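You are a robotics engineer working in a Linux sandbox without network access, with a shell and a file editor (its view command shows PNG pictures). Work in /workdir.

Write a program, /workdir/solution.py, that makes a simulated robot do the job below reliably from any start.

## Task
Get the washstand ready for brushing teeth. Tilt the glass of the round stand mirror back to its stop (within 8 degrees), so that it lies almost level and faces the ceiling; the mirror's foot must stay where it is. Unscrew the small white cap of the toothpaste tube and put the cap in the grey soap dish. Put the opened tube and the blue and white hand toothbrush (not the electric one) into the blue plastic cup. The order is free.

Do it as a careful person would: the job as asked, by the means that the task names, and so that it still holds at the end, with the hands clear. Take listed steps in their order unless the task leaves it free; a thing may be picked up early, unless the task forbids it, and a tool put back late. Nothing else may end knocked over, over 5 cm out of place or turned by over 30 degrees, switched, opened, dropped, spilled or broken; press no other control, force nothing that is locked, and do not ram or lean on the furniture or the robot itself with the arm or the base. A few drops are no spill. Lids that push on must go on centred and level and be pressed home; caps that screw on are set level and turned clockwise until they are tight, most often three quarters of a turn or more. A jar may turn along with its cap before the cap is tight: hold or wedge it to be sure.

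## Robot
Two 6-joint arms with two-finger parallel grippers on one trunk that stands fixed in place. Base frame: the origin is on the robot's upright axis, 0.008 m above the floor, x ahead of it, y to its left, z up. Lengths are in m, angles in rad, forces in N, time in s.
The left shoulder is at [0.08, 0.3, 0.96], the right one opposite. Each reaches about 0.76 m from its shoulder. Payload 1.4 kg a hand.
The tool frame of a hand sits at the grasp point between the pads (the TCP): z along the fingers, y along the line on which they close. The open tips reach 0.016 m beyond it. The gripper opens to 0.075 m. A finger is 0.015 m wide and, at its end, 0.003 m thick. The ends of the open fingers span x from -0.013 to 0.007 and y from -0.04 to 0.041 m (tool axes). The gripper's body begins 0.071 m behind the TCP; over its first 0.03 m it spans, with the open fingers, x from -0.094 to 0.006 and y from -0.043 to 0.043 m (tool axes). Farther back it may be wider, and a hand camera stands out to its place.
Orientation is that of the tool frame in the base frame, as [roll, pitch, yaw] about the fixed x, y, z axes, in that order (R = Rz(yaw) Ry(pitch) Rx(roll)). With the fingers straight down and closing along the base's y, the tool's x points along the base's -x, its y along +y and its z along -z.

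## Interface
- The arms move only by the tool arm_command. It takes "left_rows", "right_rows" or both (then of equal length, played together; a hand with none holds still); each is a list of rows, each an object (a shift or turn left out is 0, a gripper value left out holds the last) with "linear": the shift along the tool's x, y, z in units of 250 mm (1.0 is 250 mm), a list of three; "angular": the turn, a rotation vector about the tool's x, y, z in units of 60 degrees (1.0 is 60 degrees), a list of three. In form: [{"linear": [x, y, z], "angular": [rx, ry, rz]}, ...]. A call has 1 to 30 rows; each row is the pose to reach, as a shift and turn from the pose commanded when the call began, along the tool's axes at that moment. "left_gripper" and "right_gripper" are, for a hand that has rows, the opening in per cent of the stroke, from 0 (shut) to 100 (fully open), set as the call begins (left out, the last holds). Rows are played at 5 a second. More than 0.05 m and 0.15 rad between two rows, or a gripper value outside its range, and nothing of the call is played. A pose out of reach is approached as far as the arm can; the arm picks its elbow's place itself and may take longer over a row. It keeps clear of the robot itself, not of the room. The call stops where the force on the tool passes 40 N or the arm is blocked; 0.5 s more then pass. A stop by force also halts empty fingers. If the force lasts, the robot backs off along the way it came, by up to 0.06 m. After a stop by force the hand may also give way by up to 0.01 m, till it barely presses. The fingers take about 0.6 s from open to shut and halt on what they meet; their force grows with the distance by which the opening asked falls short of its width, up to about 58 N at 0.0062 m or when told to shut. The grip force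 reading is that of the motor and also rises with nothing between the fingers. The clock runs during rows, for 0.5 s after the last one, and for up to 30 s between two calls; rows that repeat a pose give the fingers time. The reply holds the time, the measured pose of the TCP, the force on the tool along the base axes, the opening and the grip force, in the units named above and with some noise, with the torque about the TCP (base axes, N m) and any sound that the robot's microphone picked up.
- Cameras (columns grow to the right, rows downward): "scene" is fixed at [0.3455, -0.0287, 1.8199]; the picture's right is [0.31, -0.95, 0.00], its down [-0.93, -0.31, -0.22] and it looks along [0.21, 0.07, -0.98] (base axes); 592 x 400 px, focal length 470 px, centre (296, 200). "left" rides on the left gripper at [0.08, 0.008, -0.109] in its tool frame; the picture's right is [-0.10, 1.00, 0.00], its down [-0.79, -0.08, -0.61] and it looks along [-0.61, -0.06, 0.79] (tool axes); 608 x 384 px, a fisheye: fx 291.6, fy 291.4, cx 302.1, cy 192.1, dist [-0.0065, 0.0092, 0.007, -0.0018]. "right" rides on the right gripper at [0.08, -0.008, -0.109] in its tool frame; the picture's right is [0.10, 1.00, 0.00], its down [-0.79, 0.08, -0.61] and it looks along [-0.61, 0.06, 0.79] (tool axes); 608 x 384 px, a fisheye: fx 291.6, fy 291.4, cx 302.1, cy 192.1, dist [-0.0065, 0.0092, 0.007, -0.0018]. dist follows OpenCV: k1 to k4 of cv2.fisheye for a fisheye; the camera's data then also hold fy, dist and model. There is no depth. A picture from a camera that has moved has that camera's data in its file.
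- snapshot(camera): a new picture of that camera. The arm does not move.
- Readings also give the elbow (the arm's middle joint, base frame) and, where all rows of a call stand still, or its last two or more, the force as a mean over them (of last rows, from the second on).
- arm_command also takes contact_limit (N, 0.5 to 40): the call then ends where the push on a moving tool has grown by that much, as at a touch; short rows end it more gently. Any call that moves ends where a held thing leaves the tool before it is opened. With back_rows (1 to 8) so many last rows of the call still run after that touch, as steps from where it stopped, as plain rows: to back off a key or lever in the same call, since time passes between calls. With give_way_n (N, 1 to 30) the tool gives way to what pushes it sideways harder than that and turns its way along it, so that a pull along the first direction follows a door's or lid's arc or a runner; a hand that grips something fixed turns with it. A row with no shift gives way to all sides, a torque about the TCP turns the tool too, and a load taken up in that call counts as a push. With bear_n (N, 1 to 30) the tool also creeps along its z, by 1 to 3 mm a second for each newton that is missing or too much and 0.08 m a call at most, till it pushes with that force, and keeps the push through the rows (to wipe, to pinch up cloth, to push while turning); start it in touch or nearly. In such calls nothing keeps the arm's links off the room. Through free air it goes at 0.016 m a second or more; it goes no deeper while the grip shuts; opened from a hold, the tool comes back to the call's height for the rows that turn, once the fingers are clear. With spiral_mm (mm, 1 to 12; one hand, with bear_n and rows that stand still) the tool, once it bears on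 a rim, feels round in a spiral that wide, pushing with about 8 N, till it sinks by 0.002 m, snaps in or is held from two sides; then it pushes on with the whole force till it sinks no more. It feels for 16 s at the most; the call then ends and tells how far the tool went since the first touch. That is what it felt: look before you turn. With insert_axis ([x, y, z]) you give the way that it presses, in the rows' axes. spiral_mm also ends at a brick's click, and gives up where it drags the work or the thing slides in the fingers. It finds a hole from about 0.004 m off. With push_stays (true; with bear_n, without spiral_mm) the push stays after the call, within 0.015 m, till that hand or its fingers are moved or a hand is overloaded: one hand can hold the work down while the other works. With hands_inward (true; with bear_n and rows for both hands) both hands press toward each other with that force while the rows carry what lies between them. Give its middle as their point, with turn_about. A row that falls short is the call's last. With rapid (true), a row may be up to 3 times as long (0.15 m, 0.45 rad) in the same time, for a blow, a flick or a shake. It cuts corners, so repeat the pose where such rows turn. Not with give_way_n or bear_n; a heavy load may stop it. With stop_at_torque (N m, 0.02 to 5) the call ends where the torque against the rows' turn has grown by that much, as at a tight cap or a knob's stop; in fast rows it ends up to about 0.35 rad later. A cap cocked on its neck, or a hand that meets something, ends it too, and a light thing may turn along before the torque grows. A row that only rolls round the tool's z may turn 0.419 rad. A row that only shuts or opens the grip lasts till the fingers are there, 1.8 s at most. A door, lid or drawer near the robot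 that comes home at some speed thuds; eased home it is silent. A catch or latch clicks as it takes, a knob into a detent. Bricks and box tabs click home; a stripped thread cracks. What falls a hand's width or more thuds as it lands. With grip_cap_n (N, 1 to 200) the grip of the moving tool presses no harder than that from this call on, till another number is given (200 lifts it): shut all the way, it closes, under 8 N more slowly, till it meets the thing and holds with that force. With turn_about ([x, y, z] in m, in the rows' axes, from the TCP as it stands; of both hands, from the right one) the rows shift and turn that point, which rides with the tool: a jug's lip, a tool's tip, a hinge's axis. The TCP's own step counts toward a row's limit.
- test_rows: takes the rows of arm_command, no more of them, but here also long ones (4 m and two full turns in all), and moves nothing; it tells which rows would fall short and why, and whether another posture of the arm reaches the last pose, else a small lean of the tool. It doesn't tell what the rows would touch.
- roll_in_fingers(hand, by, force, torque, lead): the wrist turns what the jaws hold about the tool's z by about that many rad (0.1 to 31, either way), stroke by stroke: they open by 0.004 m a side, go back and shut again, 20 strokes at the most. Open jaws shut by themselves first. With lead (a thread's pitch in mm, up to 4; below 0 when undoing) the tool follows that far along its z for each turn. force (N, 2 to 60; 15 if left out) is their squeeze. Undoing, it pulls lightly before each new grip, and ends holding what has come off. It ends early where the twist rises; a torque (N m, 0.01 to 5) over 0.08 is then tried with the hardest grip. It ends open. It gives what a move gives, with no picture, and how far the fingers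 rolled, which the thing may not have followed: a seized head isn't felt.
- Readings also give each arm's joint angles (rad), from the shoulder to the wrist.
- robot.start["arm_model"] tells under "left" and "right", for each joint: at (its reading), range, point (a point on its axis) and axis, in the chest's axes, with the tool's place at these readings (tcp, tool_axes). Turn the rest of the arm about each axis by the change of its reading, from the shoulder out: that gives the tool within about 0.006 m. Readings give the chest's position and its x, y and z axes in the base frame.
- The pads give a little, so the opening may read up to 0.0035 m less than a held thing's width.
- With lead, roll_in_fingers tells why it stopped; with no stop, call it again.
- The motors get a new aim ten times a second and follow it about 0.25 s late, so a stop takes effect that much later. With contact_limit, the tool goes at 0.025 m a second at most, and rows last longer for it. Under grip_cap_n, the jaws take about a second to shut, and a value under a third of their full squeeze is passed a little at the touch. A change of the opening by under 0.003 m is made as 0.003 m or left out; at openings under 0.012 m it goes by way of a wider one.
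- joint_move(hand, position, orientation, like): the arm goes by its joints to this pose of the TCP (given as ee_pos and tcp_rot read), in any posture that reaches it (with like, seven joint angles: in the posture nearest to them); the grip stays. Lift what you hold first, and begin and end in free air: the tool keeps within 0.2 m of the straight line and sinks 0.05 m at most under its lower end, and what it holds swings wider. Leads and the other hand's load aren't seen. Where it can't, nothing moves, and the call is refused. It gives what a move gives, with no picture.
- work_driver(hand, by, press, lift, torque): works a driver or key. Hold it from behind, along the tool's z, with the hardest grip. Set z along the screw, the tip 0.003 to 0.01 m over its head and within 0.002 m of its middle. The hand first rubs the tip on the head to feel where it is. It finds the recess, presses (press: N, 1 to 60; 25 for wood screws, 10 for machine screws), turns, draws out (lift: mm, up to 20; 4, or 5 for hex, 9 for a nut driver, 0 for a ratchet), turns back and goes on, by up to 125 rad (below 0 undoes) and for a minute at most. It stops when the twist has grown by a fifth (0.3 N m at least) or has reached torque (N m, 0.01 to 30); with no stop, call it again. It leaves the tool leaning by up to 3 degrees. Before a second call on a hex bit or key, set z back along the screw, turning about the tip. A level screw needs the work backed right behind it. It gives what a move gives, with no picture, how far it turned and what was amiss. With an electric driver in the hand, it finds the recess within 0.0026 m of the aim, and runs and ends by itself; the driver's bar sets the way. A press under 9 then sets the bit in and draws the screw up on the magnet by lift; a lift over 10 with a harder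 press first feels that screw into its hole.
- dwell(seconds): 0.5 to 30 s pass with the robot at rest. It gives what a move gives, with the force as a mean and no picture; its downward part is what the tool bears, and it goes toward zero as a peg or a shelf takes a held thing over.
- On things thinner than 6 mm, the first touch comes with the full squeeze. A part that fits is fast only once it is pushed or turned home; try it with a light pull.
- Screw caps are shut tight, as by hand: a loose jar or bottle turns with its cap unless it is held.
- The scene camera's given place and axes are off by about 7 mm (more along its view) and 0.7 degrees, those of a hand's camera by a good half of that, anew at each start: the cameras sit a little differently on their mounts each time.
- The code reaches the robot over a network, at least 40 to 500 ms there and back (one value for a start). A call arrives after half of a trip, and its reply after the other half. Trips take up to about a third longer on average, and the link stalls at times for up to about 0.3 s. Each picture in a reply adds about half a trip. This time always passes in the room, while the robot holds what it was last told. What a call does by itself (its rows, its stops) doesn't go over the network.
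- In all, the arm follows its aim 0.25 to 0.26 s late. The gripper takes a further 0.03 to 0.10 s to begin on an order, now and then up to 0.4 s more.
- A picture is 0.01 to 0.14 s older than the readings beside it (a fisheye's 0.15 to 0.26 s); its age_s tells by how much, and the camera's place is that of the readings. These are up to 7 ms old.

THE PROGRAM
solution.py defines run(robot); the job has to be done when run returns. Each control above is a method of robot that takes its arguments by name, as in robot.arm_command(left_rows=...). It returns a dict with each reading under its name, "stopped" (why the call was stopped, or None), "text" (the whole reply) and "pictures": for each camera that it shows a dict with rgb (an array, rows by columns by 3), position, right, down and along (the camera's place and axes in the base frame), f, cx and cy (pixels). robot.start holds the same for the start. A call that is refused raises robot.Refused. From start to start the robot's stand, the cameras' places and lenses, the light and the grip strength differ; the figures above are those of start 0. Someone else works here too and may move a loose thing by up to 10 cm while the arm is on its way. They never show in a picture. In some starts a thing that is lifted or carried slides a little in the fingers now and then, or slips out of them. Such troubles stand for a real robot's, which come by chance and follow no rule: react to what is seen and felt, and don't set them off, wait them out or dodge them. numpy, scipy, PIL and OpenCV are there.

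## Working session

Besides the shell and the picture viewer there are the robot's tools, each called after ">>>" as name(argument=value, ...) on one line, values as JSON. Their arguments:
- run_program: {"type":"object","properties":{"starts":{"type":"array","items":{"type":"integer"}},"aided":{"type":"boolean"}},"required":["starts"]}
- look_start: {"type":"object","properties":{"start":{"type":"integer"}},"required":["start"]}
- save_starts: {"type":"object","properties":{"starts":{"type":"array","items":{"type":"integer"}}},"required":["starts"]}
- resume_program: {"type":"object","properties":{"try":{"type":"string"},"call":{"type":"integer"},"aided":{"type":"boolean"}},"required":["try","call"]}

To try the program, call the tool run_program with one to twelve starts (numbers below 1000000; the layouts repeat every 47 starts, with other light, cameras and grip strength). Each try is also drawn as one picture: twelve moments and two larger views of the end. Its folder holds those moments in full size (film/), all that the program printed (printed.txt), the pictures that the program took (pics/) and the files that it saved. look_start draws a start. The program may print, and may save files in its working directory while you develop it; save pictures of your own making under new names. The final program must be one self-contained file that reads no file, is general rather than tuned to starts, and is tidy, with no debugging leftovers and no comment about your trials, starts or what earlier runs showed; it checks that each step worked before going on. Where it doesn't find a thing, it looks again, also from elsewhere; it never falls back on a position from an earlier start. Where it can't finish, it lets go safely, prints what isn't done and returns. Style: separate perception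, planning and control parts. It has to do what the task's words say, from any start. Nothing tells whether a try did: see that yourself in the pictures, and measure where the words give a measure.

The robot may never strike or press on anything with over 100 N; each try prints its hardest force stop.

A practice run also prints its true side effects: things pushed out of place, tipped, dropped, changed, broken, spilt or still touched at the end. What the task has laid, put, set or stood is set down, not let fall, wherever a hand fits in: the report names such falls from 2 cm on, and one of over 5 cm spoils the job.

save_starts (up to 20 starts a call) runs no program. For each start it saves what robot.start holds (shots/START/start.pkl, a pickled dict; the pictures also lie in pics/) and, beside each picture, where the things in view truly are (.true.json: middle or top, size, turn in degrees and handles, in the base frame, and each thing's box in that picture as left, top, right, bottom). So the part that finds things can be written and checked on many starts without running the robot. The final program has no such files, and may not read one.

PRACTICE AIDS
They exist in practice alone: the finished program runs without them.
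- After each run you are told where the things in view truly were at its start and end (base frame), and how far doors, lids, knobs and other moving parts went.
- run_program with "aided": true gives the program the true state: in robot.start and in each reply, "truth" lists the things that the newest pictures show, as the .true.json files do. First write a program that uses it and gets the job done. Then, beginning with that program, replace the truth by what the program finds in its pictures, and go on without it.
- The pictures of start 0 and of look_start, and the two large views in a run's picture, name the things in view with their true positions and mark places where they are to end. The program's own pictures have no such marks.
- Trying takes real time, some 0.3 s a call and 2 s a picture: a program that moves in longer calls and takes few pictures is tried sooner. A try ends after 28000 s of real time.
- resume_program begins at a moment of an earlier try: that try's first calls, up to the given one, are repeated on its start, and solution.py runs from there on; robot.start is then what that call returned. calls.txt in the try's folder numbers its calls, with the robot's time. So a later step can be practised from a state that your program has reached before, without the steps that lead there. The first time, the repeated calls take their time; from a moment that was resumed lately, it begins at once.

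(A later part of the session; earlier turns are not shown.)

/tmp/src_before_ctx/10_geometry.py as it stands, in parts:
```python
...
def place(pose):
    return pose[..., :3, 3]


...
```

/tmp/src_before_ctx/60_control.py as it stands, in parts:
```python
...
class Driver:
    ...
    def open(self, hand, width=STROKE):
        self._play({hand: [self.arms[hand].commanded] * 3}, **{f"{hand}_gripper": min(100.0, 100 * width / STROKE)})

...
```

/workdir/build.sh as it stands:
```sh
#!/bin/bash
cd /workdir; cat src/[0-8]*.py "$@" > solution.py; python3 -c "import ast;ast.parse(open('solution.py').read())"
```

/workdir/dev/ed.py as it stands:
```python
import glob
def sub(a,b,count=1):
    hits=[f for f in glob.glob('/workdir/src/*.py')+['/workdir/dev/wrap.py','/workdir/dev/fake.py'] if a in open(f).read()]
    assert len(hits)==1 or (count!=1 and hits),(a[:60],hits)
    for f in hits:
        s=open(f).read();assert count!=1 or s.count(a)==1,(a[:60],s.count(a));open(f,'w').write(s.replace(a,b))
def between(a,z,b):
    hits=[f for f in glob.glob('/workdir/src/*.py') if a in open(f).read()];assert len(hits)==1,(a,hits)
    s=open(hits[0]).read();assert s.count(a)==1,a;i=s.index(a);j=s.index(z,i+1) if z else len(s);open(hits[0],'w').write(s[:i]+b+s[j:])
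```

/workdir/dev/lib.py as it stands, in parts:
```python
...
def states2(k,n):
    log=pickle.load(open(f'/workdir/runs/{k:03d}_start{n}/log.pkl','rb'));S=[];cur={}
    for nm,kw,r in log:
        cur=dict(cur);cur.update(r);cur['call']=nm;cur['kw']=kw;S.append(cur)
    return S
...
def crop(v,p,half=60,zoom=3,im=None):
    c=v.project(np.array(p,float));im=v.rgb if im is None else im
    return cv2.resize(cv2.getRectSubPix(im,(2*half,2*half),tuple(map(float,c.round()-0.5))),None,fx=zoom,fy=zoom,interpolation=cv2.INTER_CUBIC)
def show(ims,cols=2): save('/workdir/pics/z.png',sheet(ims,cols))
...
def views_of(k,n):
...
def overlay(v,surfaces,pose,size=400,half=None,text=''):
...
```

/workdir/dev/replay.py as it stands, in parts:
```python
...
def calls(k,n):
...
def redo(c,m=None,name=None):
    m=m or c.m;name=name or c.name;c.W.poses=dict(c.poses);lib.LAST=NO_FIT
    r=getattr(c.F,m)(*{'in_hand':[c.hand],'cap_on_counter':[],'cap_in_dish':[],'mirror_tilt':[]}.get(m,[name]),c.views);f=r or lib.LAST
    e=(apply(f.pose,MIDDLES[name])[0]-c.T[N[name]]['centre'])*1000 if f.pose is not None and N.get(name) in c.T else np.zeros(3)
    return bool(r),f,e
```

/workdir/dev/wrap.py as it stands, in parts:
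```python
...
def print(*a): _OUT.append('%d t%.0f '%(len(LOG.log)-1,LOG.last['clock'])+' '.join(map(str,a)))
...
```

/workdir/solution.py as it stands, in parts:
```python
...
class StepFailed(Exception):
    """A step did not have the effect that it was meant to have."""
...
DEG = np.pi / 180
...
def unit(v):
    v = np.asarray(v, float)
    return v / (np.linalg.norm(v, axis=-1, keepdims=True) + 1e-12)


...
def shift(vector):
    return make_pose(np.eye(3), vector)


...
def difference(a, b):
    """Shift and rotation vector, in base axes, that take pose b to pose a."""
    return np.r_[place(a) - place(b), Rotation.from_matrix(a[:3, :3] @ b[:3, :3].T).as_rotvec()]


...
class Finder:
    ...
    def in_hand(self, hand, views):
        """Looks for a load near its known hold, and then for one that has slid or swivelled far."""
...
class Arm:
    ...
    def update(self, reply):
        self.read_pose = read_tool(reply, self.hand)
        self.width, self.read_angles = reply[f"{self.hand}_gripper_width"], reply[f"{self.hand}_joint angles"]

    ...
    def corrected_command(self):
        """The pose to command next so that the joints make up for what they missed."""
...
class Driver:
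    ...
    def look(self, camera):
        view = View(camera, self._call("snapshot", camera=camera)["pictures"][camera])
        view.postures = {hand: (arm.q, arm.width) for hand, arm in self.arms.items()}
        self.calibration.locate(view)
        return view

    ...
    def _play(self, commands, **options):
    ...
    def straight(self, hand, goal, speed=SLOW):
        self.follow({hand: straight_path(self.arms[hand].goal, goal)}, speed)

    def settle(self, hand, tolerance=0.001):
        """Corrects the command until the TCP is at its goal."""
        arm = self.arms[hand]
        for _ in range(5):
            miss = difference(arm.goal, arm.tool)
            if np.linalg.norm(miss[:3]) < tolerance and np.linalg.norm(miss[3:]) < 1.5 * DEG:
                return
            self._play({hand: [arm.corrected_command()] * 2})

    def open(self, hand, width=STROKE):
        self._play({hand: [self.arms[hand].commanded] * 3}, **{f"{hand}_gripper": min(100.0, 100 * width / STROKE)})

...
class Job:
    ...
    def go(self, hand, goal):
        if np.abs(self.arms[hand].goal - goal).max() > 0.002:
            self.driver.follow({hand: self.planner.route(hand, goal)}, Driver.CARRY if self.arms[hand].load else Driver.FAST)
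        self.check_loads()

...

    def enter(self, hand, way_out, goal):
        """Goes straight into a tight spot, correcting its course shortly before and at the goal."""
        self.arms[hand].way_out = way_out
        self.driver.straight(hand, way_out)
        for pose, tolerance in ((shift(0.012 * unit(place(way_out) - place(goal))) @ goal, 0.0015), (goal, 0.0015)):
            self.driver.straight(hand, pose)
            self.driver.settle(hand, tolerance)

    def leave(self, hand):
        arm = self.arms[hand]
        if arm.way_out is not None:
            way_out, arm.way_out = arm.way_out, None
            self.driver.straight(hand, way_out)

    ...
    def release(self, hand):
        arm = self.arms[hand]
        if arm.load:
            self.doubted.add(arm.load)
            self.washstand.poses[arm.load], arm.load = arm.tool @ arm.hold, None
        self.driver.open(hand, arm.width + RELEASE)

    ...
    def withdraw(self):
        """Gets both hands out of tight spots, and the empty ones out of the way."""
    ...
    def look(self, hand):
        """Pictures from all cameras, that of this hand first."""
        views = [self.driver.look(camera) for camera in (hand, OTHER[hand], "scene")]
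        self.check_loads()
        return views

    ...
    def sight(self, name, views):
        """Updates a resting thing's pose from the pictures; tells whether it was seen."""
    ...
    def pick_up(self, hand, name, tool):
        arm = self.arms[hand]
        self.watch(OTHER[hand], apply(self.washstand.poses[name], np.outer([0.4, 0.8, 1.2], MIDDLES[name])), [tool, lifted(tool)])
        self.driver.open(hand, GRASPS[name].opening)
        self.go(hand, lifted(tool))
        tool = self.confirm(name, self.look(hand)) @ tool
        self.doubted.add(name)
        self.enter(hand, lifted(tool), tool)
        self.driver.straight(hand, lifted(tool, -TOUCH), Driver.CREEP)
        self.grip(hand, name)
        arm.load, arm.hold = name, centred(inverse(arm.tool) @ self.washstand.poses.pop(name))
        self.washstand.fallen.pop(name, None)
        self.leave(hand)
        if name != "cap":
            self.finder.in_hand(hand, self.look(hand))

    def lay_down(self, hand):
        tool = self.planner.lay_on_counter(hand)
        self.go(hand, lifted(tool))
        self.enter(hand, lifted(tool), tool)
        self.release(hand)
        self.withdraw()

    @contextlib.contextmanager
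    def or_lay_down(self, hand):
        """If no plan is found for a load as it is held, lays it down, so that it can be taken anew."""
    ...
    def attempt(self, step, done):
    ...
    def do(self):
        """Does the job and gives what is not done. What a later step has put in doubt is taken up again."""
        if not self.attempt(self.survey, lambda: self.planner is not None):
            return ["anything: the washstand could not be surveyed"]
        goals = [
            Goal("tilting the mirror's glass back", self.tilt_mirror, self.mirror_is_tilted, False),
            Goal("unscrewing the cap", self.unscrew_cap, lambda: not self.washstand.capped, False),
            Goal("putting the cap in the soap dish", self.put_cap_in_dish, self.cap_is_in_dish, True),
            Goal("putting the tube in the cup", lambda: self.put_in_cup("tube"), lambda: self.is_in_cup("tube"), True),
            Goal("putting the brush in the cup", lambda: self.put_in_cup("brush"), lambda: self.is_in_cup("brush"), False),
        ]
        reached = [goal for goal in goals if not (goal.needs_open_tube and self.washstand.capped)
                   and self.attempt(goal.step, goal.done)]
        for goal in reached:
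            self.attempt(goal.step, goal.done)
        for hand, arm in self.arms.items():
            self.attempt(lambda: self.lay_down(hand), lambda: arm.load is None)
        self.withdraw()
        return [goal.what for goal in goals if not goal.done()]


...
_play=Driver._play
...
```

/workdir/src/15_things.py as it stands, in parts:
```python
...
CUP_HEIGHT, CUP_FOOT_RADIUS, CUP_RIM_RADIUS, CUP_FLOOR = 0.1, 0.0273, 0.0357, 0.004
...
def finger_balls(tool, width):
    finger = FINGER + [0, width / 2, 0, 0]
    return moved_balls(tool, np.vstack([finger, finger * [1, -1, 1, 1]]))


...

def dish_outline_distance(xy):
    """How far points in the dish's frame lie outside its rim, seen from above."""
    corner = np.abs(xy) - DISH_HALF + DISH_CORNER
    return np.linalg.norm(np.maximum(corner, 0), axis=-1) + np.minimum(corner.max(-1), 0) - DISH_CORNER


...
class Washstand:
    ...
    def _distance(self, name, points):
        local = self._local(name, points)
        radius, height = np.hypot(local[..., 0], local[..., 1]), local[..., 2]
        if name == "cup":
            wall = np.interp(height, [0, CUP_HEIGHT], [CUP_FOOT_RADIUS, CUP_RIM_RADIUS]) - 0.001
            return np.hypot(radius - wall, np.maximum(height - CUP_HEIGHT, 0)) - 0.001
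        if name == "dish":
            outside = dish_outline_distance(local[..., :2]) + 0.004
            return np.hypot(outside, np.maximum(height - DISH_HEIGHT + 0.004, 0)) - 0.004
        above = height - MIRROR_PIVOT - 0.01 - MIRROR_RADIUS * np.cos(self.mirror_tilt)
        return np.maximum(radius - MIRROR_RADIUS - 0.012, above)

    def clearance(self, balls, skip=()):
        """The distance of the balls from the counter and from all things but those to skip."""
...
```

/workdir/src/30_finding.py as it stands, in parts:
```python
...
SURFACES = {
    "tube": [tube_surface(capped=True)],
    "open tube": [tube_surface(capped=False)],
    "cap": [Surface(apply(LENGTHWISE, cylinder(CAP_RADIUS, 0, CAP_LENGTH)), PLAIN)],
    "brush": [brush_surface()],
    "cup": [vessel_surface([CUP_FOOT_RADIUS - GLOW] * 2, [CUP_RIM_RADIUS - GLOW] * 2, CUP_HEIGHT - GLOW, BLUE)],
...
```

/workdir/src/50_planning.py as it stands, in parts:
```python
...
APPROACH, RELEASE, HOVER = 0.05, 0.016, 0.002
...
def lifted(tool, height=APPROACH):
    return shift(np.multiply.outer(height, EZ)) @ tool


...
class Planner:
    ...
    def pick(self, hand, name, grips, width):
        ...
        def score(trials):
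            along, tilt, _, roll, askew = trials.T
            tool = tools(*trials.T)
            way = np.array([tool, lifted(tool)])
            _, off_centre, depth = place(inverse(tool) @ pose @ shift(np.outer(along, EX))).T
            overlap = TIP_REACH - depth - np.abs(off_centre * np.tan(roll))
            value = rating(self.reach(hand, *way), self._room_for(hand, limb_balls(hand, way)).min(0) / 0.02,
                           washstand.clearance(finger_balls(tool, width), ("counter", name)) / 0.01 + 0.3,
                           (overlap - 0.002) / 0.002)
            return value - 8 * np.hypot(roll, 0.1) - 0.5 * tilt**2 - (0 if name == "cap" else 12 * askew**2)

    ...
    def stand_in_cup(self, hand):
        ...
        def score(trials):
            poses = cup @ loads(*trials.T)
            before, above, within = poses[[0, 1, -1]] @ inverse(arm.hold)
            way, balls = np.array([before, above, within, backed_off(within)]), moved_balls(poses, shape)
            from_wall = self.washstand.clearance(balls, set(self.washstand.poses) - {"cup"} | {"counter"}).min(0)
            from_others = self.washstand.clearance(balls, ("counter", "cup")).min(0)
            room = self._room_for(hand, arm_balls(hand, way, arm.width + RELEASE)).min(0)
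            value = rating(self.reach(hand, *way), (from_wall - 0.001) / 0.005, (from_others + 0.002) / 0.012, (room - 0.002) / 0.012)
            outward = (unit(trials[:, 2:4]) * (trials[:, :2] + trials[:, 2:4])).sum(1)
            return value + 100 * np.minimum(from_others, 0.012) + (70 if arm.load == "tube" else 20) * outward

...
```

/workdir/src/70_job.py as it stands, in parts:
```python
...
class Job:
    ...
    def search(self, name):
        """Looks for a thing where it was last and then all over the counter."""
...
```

```bash
cd /workdir/dev && cat > t2.py <<'E'
from replay import *
ims=[]
V=views_of(15,40)
for i in(311,313,327):
    ims.append(lab(cv2.resize(crop(V[i],[0.6,-0.24,0.85],100 if i!=311 else 170,2),(400,400)),str(i)))
for c in calls(15,39):
    if c.i in(408,413) and c.m=='in_cup':
        ok,f,e=redo(c);print(c.i,ok,f.quality,f.overall,e,c.T['spare toothbrush'])
        ims+=[overlay(v,SURFACES['brush'],f.pose,size=400,half=50 if v.camera=='scene' else 120,text=f'{c.i} {v.camera}') for v in c.views]
show(ims,3)
E
OMP_NUM_THREADS=1 python3 t2.py
```

```text
408 False 0.42665925565200186 0.42665925565200186 [-15.3218  -2.4      1.4979] {'name': 'spare toothbrush', 'centre': [0.66, -0.182, 0.871], 'size': [0.19, 0.015, 0.017], 'yaw': 66.0, 'tilt': 65, 'foot_top_z': [0.781, 0.96], 'handles': [[0.656, -0.195, 0.835]]}
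413 False 0.24525018919791491 0.24525018919791491 [-20.6326 -34.4072   1.572 ] {'name': 'spare toothbrush', 'centre': [0.66, -0.182, 0.871], 'size': [0.19, 0.015, 0.017], 'yaw': 66.0, 'tilt': 65, 'foot_top_z': [0.781, 0.96], 'handles': [[0.656, -0.195, 0.835]]}
```

View /workdir/pics/z.png

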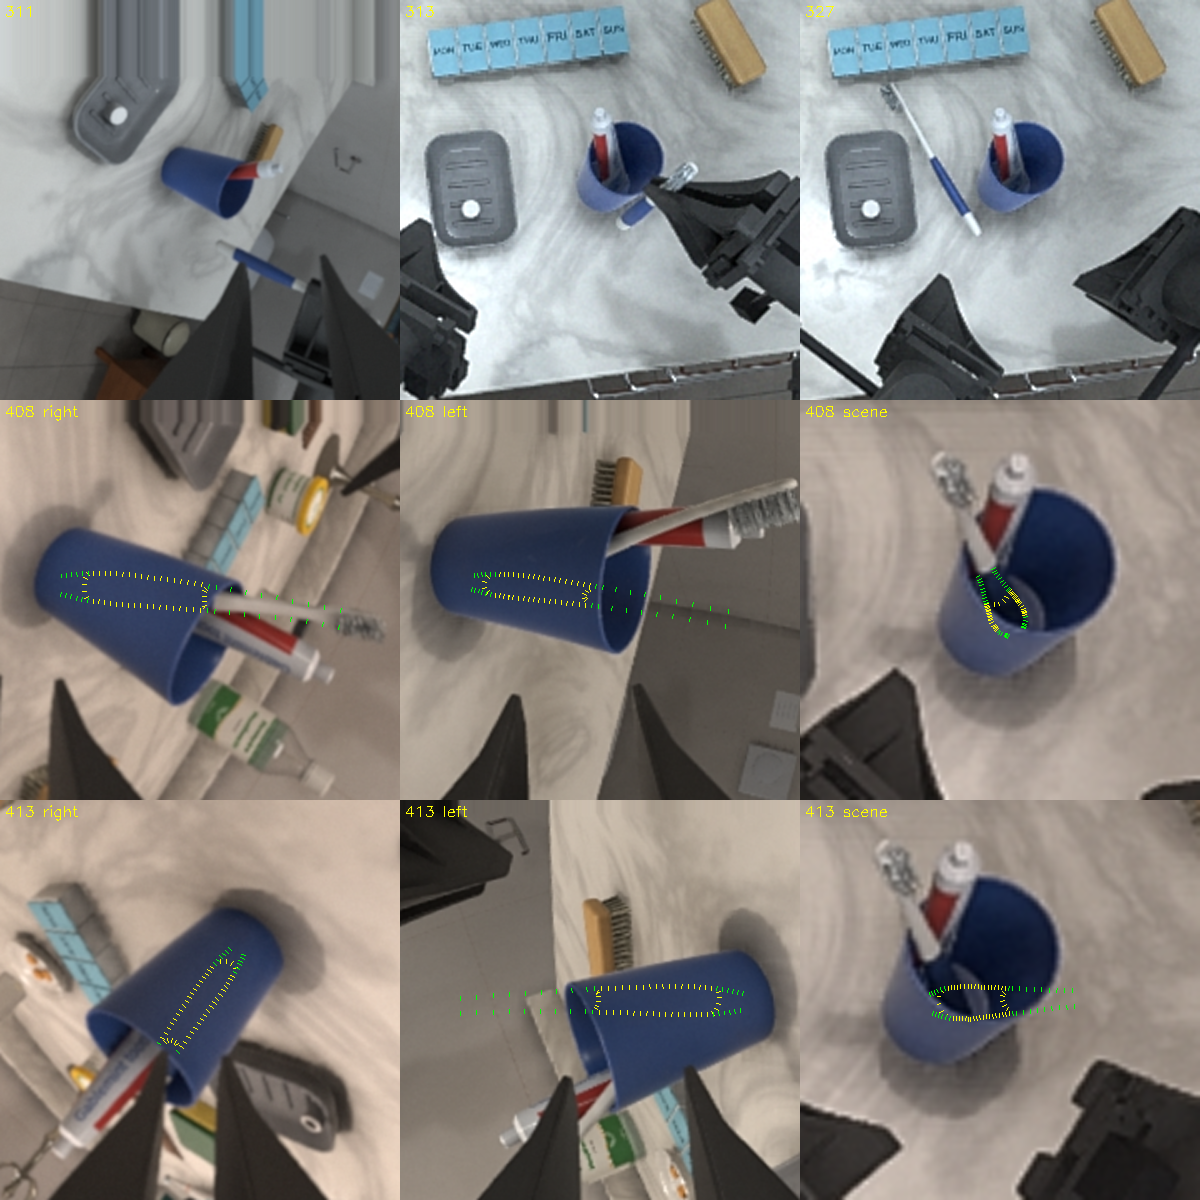

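```bash
cd /workdir/dev && cat > t2.py <<'E'
from replay import *
np.set_printoptions(precision=3,suppress=True,linewidth=150)
ims=[]
V=views_of(15,40)
for j in(336,356,380):
  for i in(j-2,j-1,j):
    ims.append(lab(cv2.resize(crop(V[i],[0.6,-0.23,0.82],100 if V[i].camera=='scene' else 170,2),(400,400)),f'{i} {V[i].camera}'))
show(ims,3)
S=states2(15,40)
for i in range(336,375):
    s=S[i]
    if s['call']!='snapshot':print(i,s['call'][:5],np.array(s['right_ee_pos']),np.array(s['right_tcp_rot']),s['right_contact_force'],s['right_gripper_width'])
print(V[336].kw['tools']['right'])
E
OMP_NUM_THREADS=1 python3 t2.py
```

```text
337 arm_c [ 0.604 -0.212  0.865] [-2.454  0.857 -2.328] [-0.4, -0.4, 1.6] 0.036
338 arm_c [ 0.611 -0.207  0.841] [-2.408  0.888 -2.288] [1.5, -0.1, 4.8] 0.036
339 arm_c [ 0.612 -0.208  0.838] [-2.409  0.888 -2.29 ] [-4.5, 0.1, 8.2] 0.036
340 arm_c [ 0.61  -0.208  0.835] [-2.417  0.897 -2.293] [-2.5, 1.4, 9.6] 0.036
341 arm_c [ 0.61  -0.208  0.835] [-2.417  0.9   -2.295] [-0.5, 2.0, 9.2] 0.036
342 arm_c [ 0.6   -0.214  0.814] [-2.48   0.868 -2.356] [-1.2, 1.1, 6.5] 0.036
343 arm_c [ 0.601 -0.213  0.817] [-2.482  0.838 -2.353] [-1.9, -1.5, -0.9] 0.036
344 arm_c [ 0.605 -0.212  0.814] [-2.44   0.871 -2.33 ] [0.3, 0.2, 5.5] 0.036
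345 arm_c [ 0.605 -0.211  0.813] [-2.442  0.867 -2.323] [-0.6, -1.4, 6.2] 0.036
346 arm_c [ 0.605 -0.211  0.813] [-2.447  0.871 -2.33 ] [0.2, 0.3, 5.5] 0.036
347 arm_c [ 0.605 -0.211  0.813] [-2.449  0.873 -2.33 ] [-0.8, 0.3, 4.8] 0.036
348 arm_c [ 0.605 -0.21   0.813] [-2.449  0.873 -2.33 ] [-0.5, -0.2, 5.4] 0.036
349 arm_c [ 0.605 -0.21   0.813] [-2.451  0.873 -2.33 ] [-0.1, 0.0, 4.3] 0.036
350 arm_c [ 0.605 -0.21   0.813] [-2.445  0.883 -2.328] [-0.1, -1.3, 5.7] 0.036
351 arm_c [ 0.609 -0.211  0.818] [-2.421  0.9   -2.313] [-0.8, 0.0, 3.2] 0.0177
352 dwell [ 0.609 -0.21   0.818] [-2.423  0.903 -2.313] [0.2, -1.0, 4.7] 0.0177
353 arm_c [ 0.589 -0.21   0.837] [-2.573  0.798 -2.4  ] [2.2, 0.1, -1.2] 0.0126
357 arm_c [ 0.589 -0.21   0.837] [-2.573  0.798 -2.4  ] [2.2, 1.0, -3.7] 0.0126
358 arm_c [ 0.493 -0.161  0.864] [2.885 0.869 1.763] [-2.6, -1.9, 0.2] 0.0126
359 arm_c [ 0.494 -0.161  0.864] [2.885 0.869 1.759] [-4.9, -3.0, -0.6] 0.0126
360 arm_c [ 0.494 -0.16   0.839] [2.88  0.892 1.765] [1.5, 3.1, 5.9] 0.0126
361 arm_c [ 0.494 -0.16   0.838] [2.883 0.899 1.78 ] [-2.0, 0.9, 10.5] 0.0126
362 arm_c [ 0.495 -0.16   0.837] [2.878 0.899 1.777] [0.5, 6.9, 11.1] 0.0126
363 arm_c [ 0.499 -0.164  0.838] [2.857 0.897 1.738] [-5.2, -1.4, 10.1] 0.0126
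364 arm_c [ 0.497 -0.16   0.837] [2.845 0.914 1.742] [-4.9, -4.4, 12.7] 0.0126
365 arm_c [ 0.498 -0.162  0.836] [2.855 0.916 1.754] [-4.0, 3.2, 11.5] 0.0126
366 arm_c [ 0.499 -0.161  0.836] [2.857 0.916 1.756] [-1.6, 3.6, 14.0] 0.0126
367 arm_c [ 0.498 -0.163  0.835] [2.836 0.913 1.737] [-3.6, 2.7, 16.4] 0.0126
368 arm_c [ 0.504 -0.169  0.836] [2.826 0.909 1.707] [-7.1, -0.1, 13.8] 0.0126
369 arm_c [ 0.502 -0.167  0.836] [2.801 0.934 1.695] [-0.5, 1.2, 14.0] 0.0126
370 arm_c [ 0.502 -0.166  0.835] [2.81  0.951 1.718] [-1.5, 0.7, 13.1] 0.0126
371 arm_c [ 0.502 -0.167  0.836] [2.805 0.95  1.707] [-1.9, 3.2, 13.5] 0.0126
372 arm_c [ 0.502 -0.165  0.825] [2.803 0.922 1.693] [-0.8, 3.1, 11.3] 0.0286
373 arm_c [ 0.491 -0.166  0.857] [2.915 0.866 1.765] [-2.8, -3.2, -0.6] 0.0286
374 arm_c [ 0.376 -0.426  1.131] [-3.089  0.941 -3.131] [3.2, 0.8, 2.1] 0.0286
[[-0.48  -0.263  0.837  0.613]
 [-0.504  0.864 -0.017 -0.22 ]
 [-0.718 -0.43  -0.547  0.858]
 [ 0.     0.     0.     1.   ]]
```

View /workdir/pics/z.png

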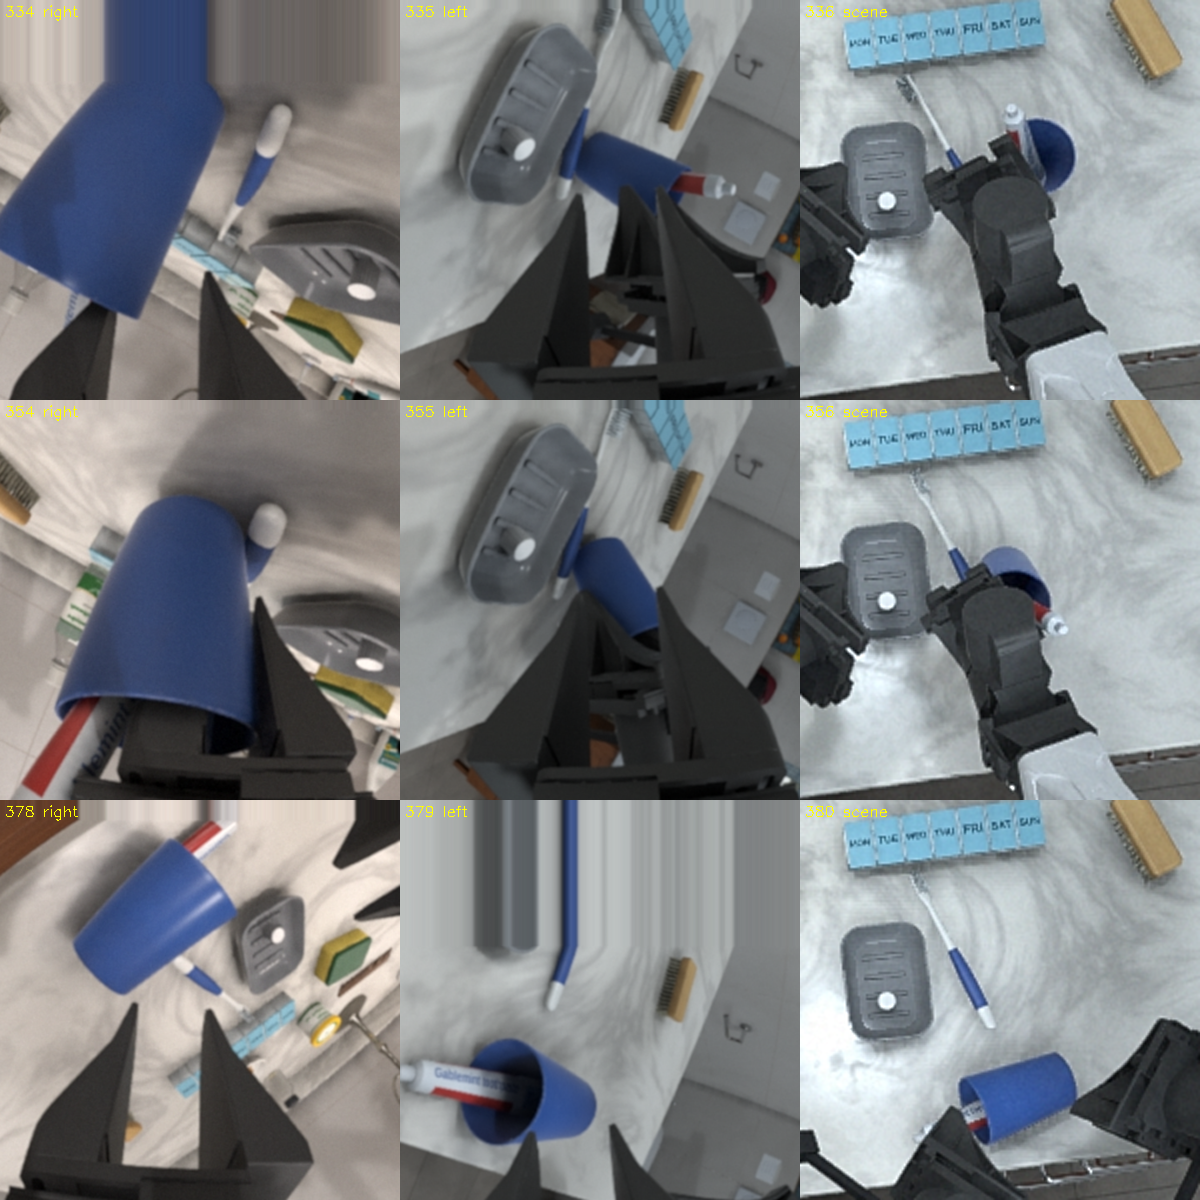

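```bash
cd /workdir && python3 - <<'E'
import re,glob,numpy as np
M=[]
for f in glob.glob('runs/01[1-5]_start*/out.txt'):
    for l in open(f):
        m=re.search(r'enter \w+\s+\[(.*?)\]',l)
        if m: M.append((np.linalg.norm(list(map(float,m.group(1).split()))),f[5:16],l[:70]))
M.sort();print(len(M),np.percentile([m[0] for m in M],[50,90,99]));print(*M[-9:],sep='\n')
E
cd dev; python3 - <<'E'
import sys;sys.path.insert(0,'/workdir/dev')
from ed import *
sub('''            wall = np.interp(height, [0, CUP_HEIGHT], [CUP_FOOT_RADIUS, CUP_RIM_RADIUS]) - 0.001
            return np.hypot(radius - wall, np.maximum(height - CUP_HEIGHT, 0)) - 0.001
''','''            return np.maximum(radius - cup_radius(height), height - CUP_HEIGHT)
''')
sub('''def dish_outline_distance(xy):''','''def cup_radius(height):
    return np.interp(height, [0, CUP_HEIGHT], [CUP_FOOT_RADIUS, CUP_RIM_RADIUS])


def cup_wall_gap(balls):
    """The distance of balls in the cup's frame from its thin wall, on either side of it."""
    x, y, z, radius = np.moveaxis(balls, -1, 0)
    return (np.hypot(np.hypot(x, y) - cup_radius(z) + 0.001, np.maximum(z - CUP_HEIGHT, 0)) - 0.001 - radius).min(-1)


def dish_outline_distance(xy):''')
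sub('''            from_wall = self.washstand.clearance(balls, set(self.washstand.poses) - {"cup"} | {"counter"}).min(0)
''','''            from_wall = cup_wall_gap(balls - np.r_[place(cup), 0]).min(0)
''')
sub('''            way = np.array([tool, lifted(tool)])
            _, off_centre''','''            way = np.array([tool, lifted(tool, APPROACH / 2), lifted(tool)])
            _, off_centre''')
sub('''washstand.clearance(finger_balls(tool, width), ("counter", name)) / 0.01 + 0.3,''','''washstand.clearance(finger_balls(way, width), ("counter", name)).min(0) / 0.01 + 0.1,''')
E
```

```text
329 [1.17898261 2.4625125  5.79567724]
(np.float64(4.255584566190643), '014_start34', '387 t864   enter left  [ 2.7 -1.1  3.1] F [-0.6, 1.1, 4.1] w 0.0101 19')
(np.float64(4.370354676682432), '014_start34', '217 t446   enter left  [ 2.5 -1.8  3.1] F [-3.2, 2.8, 0.4] w 0.035 0.0')
(np.float64(4.409081537009721), '011_start9/', '184 t366   enter right  [-0.2  0.2 -4.4] F [-0.5, -0.8, 2.8] w 0.0062 ')
(np.float64(4.814561246884288), '014_start34', '367 t829   enter left  [ 1.1 -0.9  4.6] F [-1.4, -1.1, 6.2] w 0.0352 0')
(np.float64(5.349766350038103), '015_start40', '156 t297   enter right  [-2.2 -1.3 -4.7] F [4.1, 1.9, -0.1] w 0.0167 5')
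(np.float64(5.969087032369355), '015_start38', '323 t825   enter right  [ 3.1 -0.1  5.1] F [-5.4, -0.3, 4.6] w 0.035 0')
(np.float64(6.903622237637283), '012_start24', '213 t514   enter right  [3.1 2.1 5.8] F [-5.2, -2.4, 5.0] w 0.0452 0.1')
(np.float64(13.085106037017812), '015_start40', '349 t768   enter right  [9.2 0.3 9.3] F [-0.1, 0.0, 4.3] w 0.036 1.6\n')
(np.float64(20.37989205074453), '015_start40', '371 t809   enter right  [ 7.7 -4.6 18.3] F [-1.9, 3.2, 13.5] w 0.0126 ')
```

```bash
cd /workdir/dev; python3 - <<'E'
import sys;sys.path.insert(0,'/workdir/dev')
from ed import *
between('''    def enter(self, hand, way_out, goal):''','''    def leave(''','''    def enter(self, hand, way_out, goal):
        """Goes straight into a tight spot, correcting its course shortly before and at the goal."""
        self.arms[hand].way_out = way_out
        self.driver.straight(hand, way_out)
        for pose, most_miss in ((shift(0.012 * unit(place(way_out) - place(goal))) @ goal, 0.007), (goal, 0.01)):
            self.driver.straight(hand, pose)
            if self.driver.settle(hand, 0.0015) > most_miss:
                raise StepFailed(f"something is in the way of the {hand} hand")

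''')
between('''    def settle(self, hand, tolerance=0.001):''','''    def open(self, hand''','''    def settle(self, hand, tolerance):
        """Corrects the command until the TCP is at its goal; gives the distance that remains."""
        arm = self.arms[hand]
        for _ in range(5):
            miss = difference(arm.goal, arm.tool)
            if np.linalg.norm(miss[:3]) < tolerance and np.linalg.norm(miss[3:]) < 1.5 * DEG:
                break
            self._play({hand: [arm.corrected_command()] * 2})
        return np.linalg.norm(place(arm.goal) - place(arm.tool))

''')
sub('''        self.washstand.fallen.pop(name, None)
        self.leave(hand)
        if name != "cap":
            self.finder.in_hand(hand, self.look(hand))
''','''        self.leave(hand)
        if name != "cap" and not self.finder.in_hand(hand, views := self.look(hand)) and self.sight(name, views):
            self.set_down(hand, tool)
            raise StepFailed(f"the {name} did not come along")
        self.washstand.fallen.pop(name, None)

    def set_down(self, hand, tool):
        """Lowers the load to the tool pose, or until it rests on something, and lets go."""
        with contextlib.suppress(StepFailed):
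            self.enter(hand, lifted(tool), tool)
        self.release(hand)
        self.leave(hand)
''')
sub('''        self.go(hand, lifted(tool))
        self.enter(hand, lifted(tool), tool)
        self.release(hand)
        self.withdraw()
''','''        self.go(hand, lifted(tool))
        self.set_down(hand, tool)
        self.withdraw()
''')
sub('''        for goal in reached:
            self.attempt(goal.step, goal.done)
''','''        if len(reached) < len(goals):
            self.doubted.update(self.washstand.poses)
        for goal in reached:
            self.attempt(goal.step, goal.done)
''')
E
python3 - <<'E'
import sys;sys.path.insert(0,'/workdir/dev')
from lib import *
# first-stage misses cannot be had from out.txt; just check syntax
print('ok')
E
python3 --version; cd /workdir; ./build.sh dev/wrap.py; awk 'length>120' solution.py | wc -l
```

```text
ok
Python 3.13.15
48
```

```bash
cd /workdir; awk 'length>120 {print FILENAME":"FNR": "$0}' src/*.py | sed 's/src\///'; python3 -m pyflakes --version 2>&1 | head -1; python3 -m black --version 2>&1 | head -1
```

```text
15_things.py:152:         present = [moved_balls(self.poses[name], shapes[name]) for name in shapes if name in self.poses and name not in skip]
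20_calibration.py:67:                 cv2.circle(depth, pixels[i].tolist(), round(self.focal[0] * radius / distances[i]), distances[i] - radius, -1)
20_calibration.py:271:         view.arm_balls = np.vstack([arm_balls(hand, self.tool(hand, q), width) for hand, (q, width) in view.postures.items()])
30_finding.py:77:     profile = np.vstack([np.c_[along, np.transpose(tube_section(along))], np.array(cap if capped else nozzle)[:, [0, 1, 1]]])
30_finding.py:109:     "glass": [Surface(apply(LENGTHWISE, cylinder(MIRROR_RADIUS, -MIRROR_HALF_THICKNESS, MIRROR_HALF_THICKNESS)), PLAIN)],
30_finding.py:179:         follow = np.vstack([np.c_[outline.across, np.cross(outline.points - pivot, outline.across)] @ motions[view.camera].T
30_finding.py:181:         strengths = np.vstack([edge_strengths(view, outline, step * np.arange(-35, 36)) for view, outline in outlines.items()])
30_finding.py:184:         amounts, values = climb((strengths * (worth * whole.length)[:, None]).astype(np.float32), follow / step, amounts, starts)
30_finding.py:212:     level = (seen * [sample(image, view.project(points)) for view, image in zip(views, images)]).sum(0) / (seen.sum(0) + 0.3)
30_finding.py:240:                   [end @ turn(EY, -3.7 * DEG) @ turn(EX, roll) @ shift(-0.093 * EX) for end in ENDS for roll in (0, np.pi)], 0.32),
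30_finding.py:281:     inside, outside, free = (MAP_STEP * cv2.distanceTransform(mask, cv2.DIST_L2, 5) for mask in (top, 1 - top, top & bare))
30_finding.py:303:         return fit_outline(surfaces, nearest_views(views, pivot), pose, pivot, freedom, counts or self._unscreened(name))
30_finding.py:372:         """Poses in which a long thing may lean on the cup's rim, each with its freedom. The tube leans on a flat side."""
30_finding.py:377:                 yield standing(floor - 0.008 * out, 0.037 * out + CUP_HEIGHT * EZ, way), freedom_at_rest(0.005, 0.25, 0.002, 0.1)
30_finding.py:382:                 yield standing(floor + foot * out, (0.028 - foot) * out + CUP_HEIGHT * EZ, way + side * np.pi / 2), freedom
30_finding.py:387:         neighbour = moved_balls(washstand.poses[other], SHAPES[other]) if washstand.cup_holds(other) else np.zeros((0, 4))
30_finding.py:390:             return (points[:, 2] > washstand.counter + CUP_HEIGHT) & (sight_gap(eye, 2 * points - eye, neighbour) > 0.003)
30_finding.py:395:         fits = [self._fit(name, views, start, apply(start, CUP_HEIGHT * EX)[0], freedom, counts) for start, freedom in starts]
30_finding.py:427:         region &= washstand.clearance(np.dstack([map_points(height), 0 * region])[:, :, None], ("cap", "counter")) > 0.004
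50_planning.py:7: SURVEY_ANGLES = np.array([[-0.3, 0.5, 1.2, 1.2, 0.7, 0.8], [0.3, 0.0, 1.9, 0.3, 1.1, 1.6], [0.0, 0.1, 1.8, 0.5, 0.8, 0.9],
50_planning.py:8:                           [-0.3, 0.5, 1.1, 1.2, 1.1, 1.4], [0.4, 0.4, 1.0, 1.2, 1.7, 0.8], [0.6, 0.2, 1.5, 1.0, 2.2, 0.8],
50_planning.py:157:         other_arm = np.vstack([arm_balls(other, tool, self.arms[other].width) for tool in other_tools or [self.arms[other].tool]])
50_planning.py:159:         watched = [name for name in self.washstand.poses if np.linalg.norm((self.washstand.middle(name) - target)[:2]) < 0.03]
50_planning.py:164:             return aimed(sight, EZ, target - distance[:, None] * sight) @ turn(EZ, roll) @ turn(EY, pan) @ turn(EX, -18 * DEG)
50_planning.py:175:             value = rating(reach, room / 0.03) + 100 * sight - 8 * trials[:, 2] - trials[:, 4]**2 - (trials[:, 1] - 0.8)**2
50_planning.py:176:             return value if shunned is None else value + 12 * np.minimum(np.linalg.norm(place(camera) - shunned, axis=1), 0.15)
50_planning.py:191:             tool = level @ shift(np.multiply.outer(along, EX)) @ turn(EZ, askew) @ side_grip(0, tilt, roll, camera_side, 0.004)
50_planning.py:244:             taking = [pose @ turn(EX, angle) @ grip(*trials.T[6:]) for angle in np.linspace(0, twist, 4 if twist else 1)]
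50_planning.py:245:             holding, taking = np.array([holding, backed_off(holding)]), np.array(taking + [backed_off(taking[0]), backed_off(taking[-1])])
50_planning.py:254:             margins[3] = np.minimum(margins[3], (self.washstand.clearance(moved_balls(pose, SHAPES[arm.load][[0, -1]])) - 0.02) / 0.02)
50_planning.py:258:         where = [(0.4, 0.65), (-0.15, 0.15), (0.05, 0.25), (-np.pi, np.pi), (-1.2, -0.3 if twist else 1.2), (-np.pi, np.pi)]
50_planning.py:318:             return 2 * rating((free - 0.015) / 0.03) - 1.5 * load[:, 1, 0] - 8 * np.linalg.norm(place(load) - centre, axis=1)
50_planning.py:352:             value = rating(self.reach(hand, *way), (from_wall - 0.001) / 0.005, (from_others + 0.002) / 0.012, (room - 0.002) / 0.012)
70_job.py:38:             self.driver.follow({hand: self.planner.route(hand, goal)}, Driver.CARRY if self.arms[hand].load else Driver.FAST)
70_job.py:130:         self.finder, self.planner = Finder(self.washstand, self.arms, scene), Planner(self.calibration, self.arms, self.washstand)
70_job.py:201:         self.watch(OTHER[hand], apply(self.washstand.poses[name], np.outer([0.4, 0.8, 1.2], MIDDLES[name])), [tool, lifted(tool)])
70_job.py:239:         """Picks a thing up in the first of the ways, each a hand and its grips, that can be planned; gives that hand."""
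70_job.py:288:         taking.load, taking.hold, taking.way_out = giving.load, centred(inverse(taking.tool) @ giving.tool @ giving.hold), None
70_job.py:470:             Goal("putting the brush in the cup", lambda: self.put_in_cup("brush"), lambda: self.is_in_cup("brush"), False),
python3.13: No module named pyflakes
python3.13: No module named black
```

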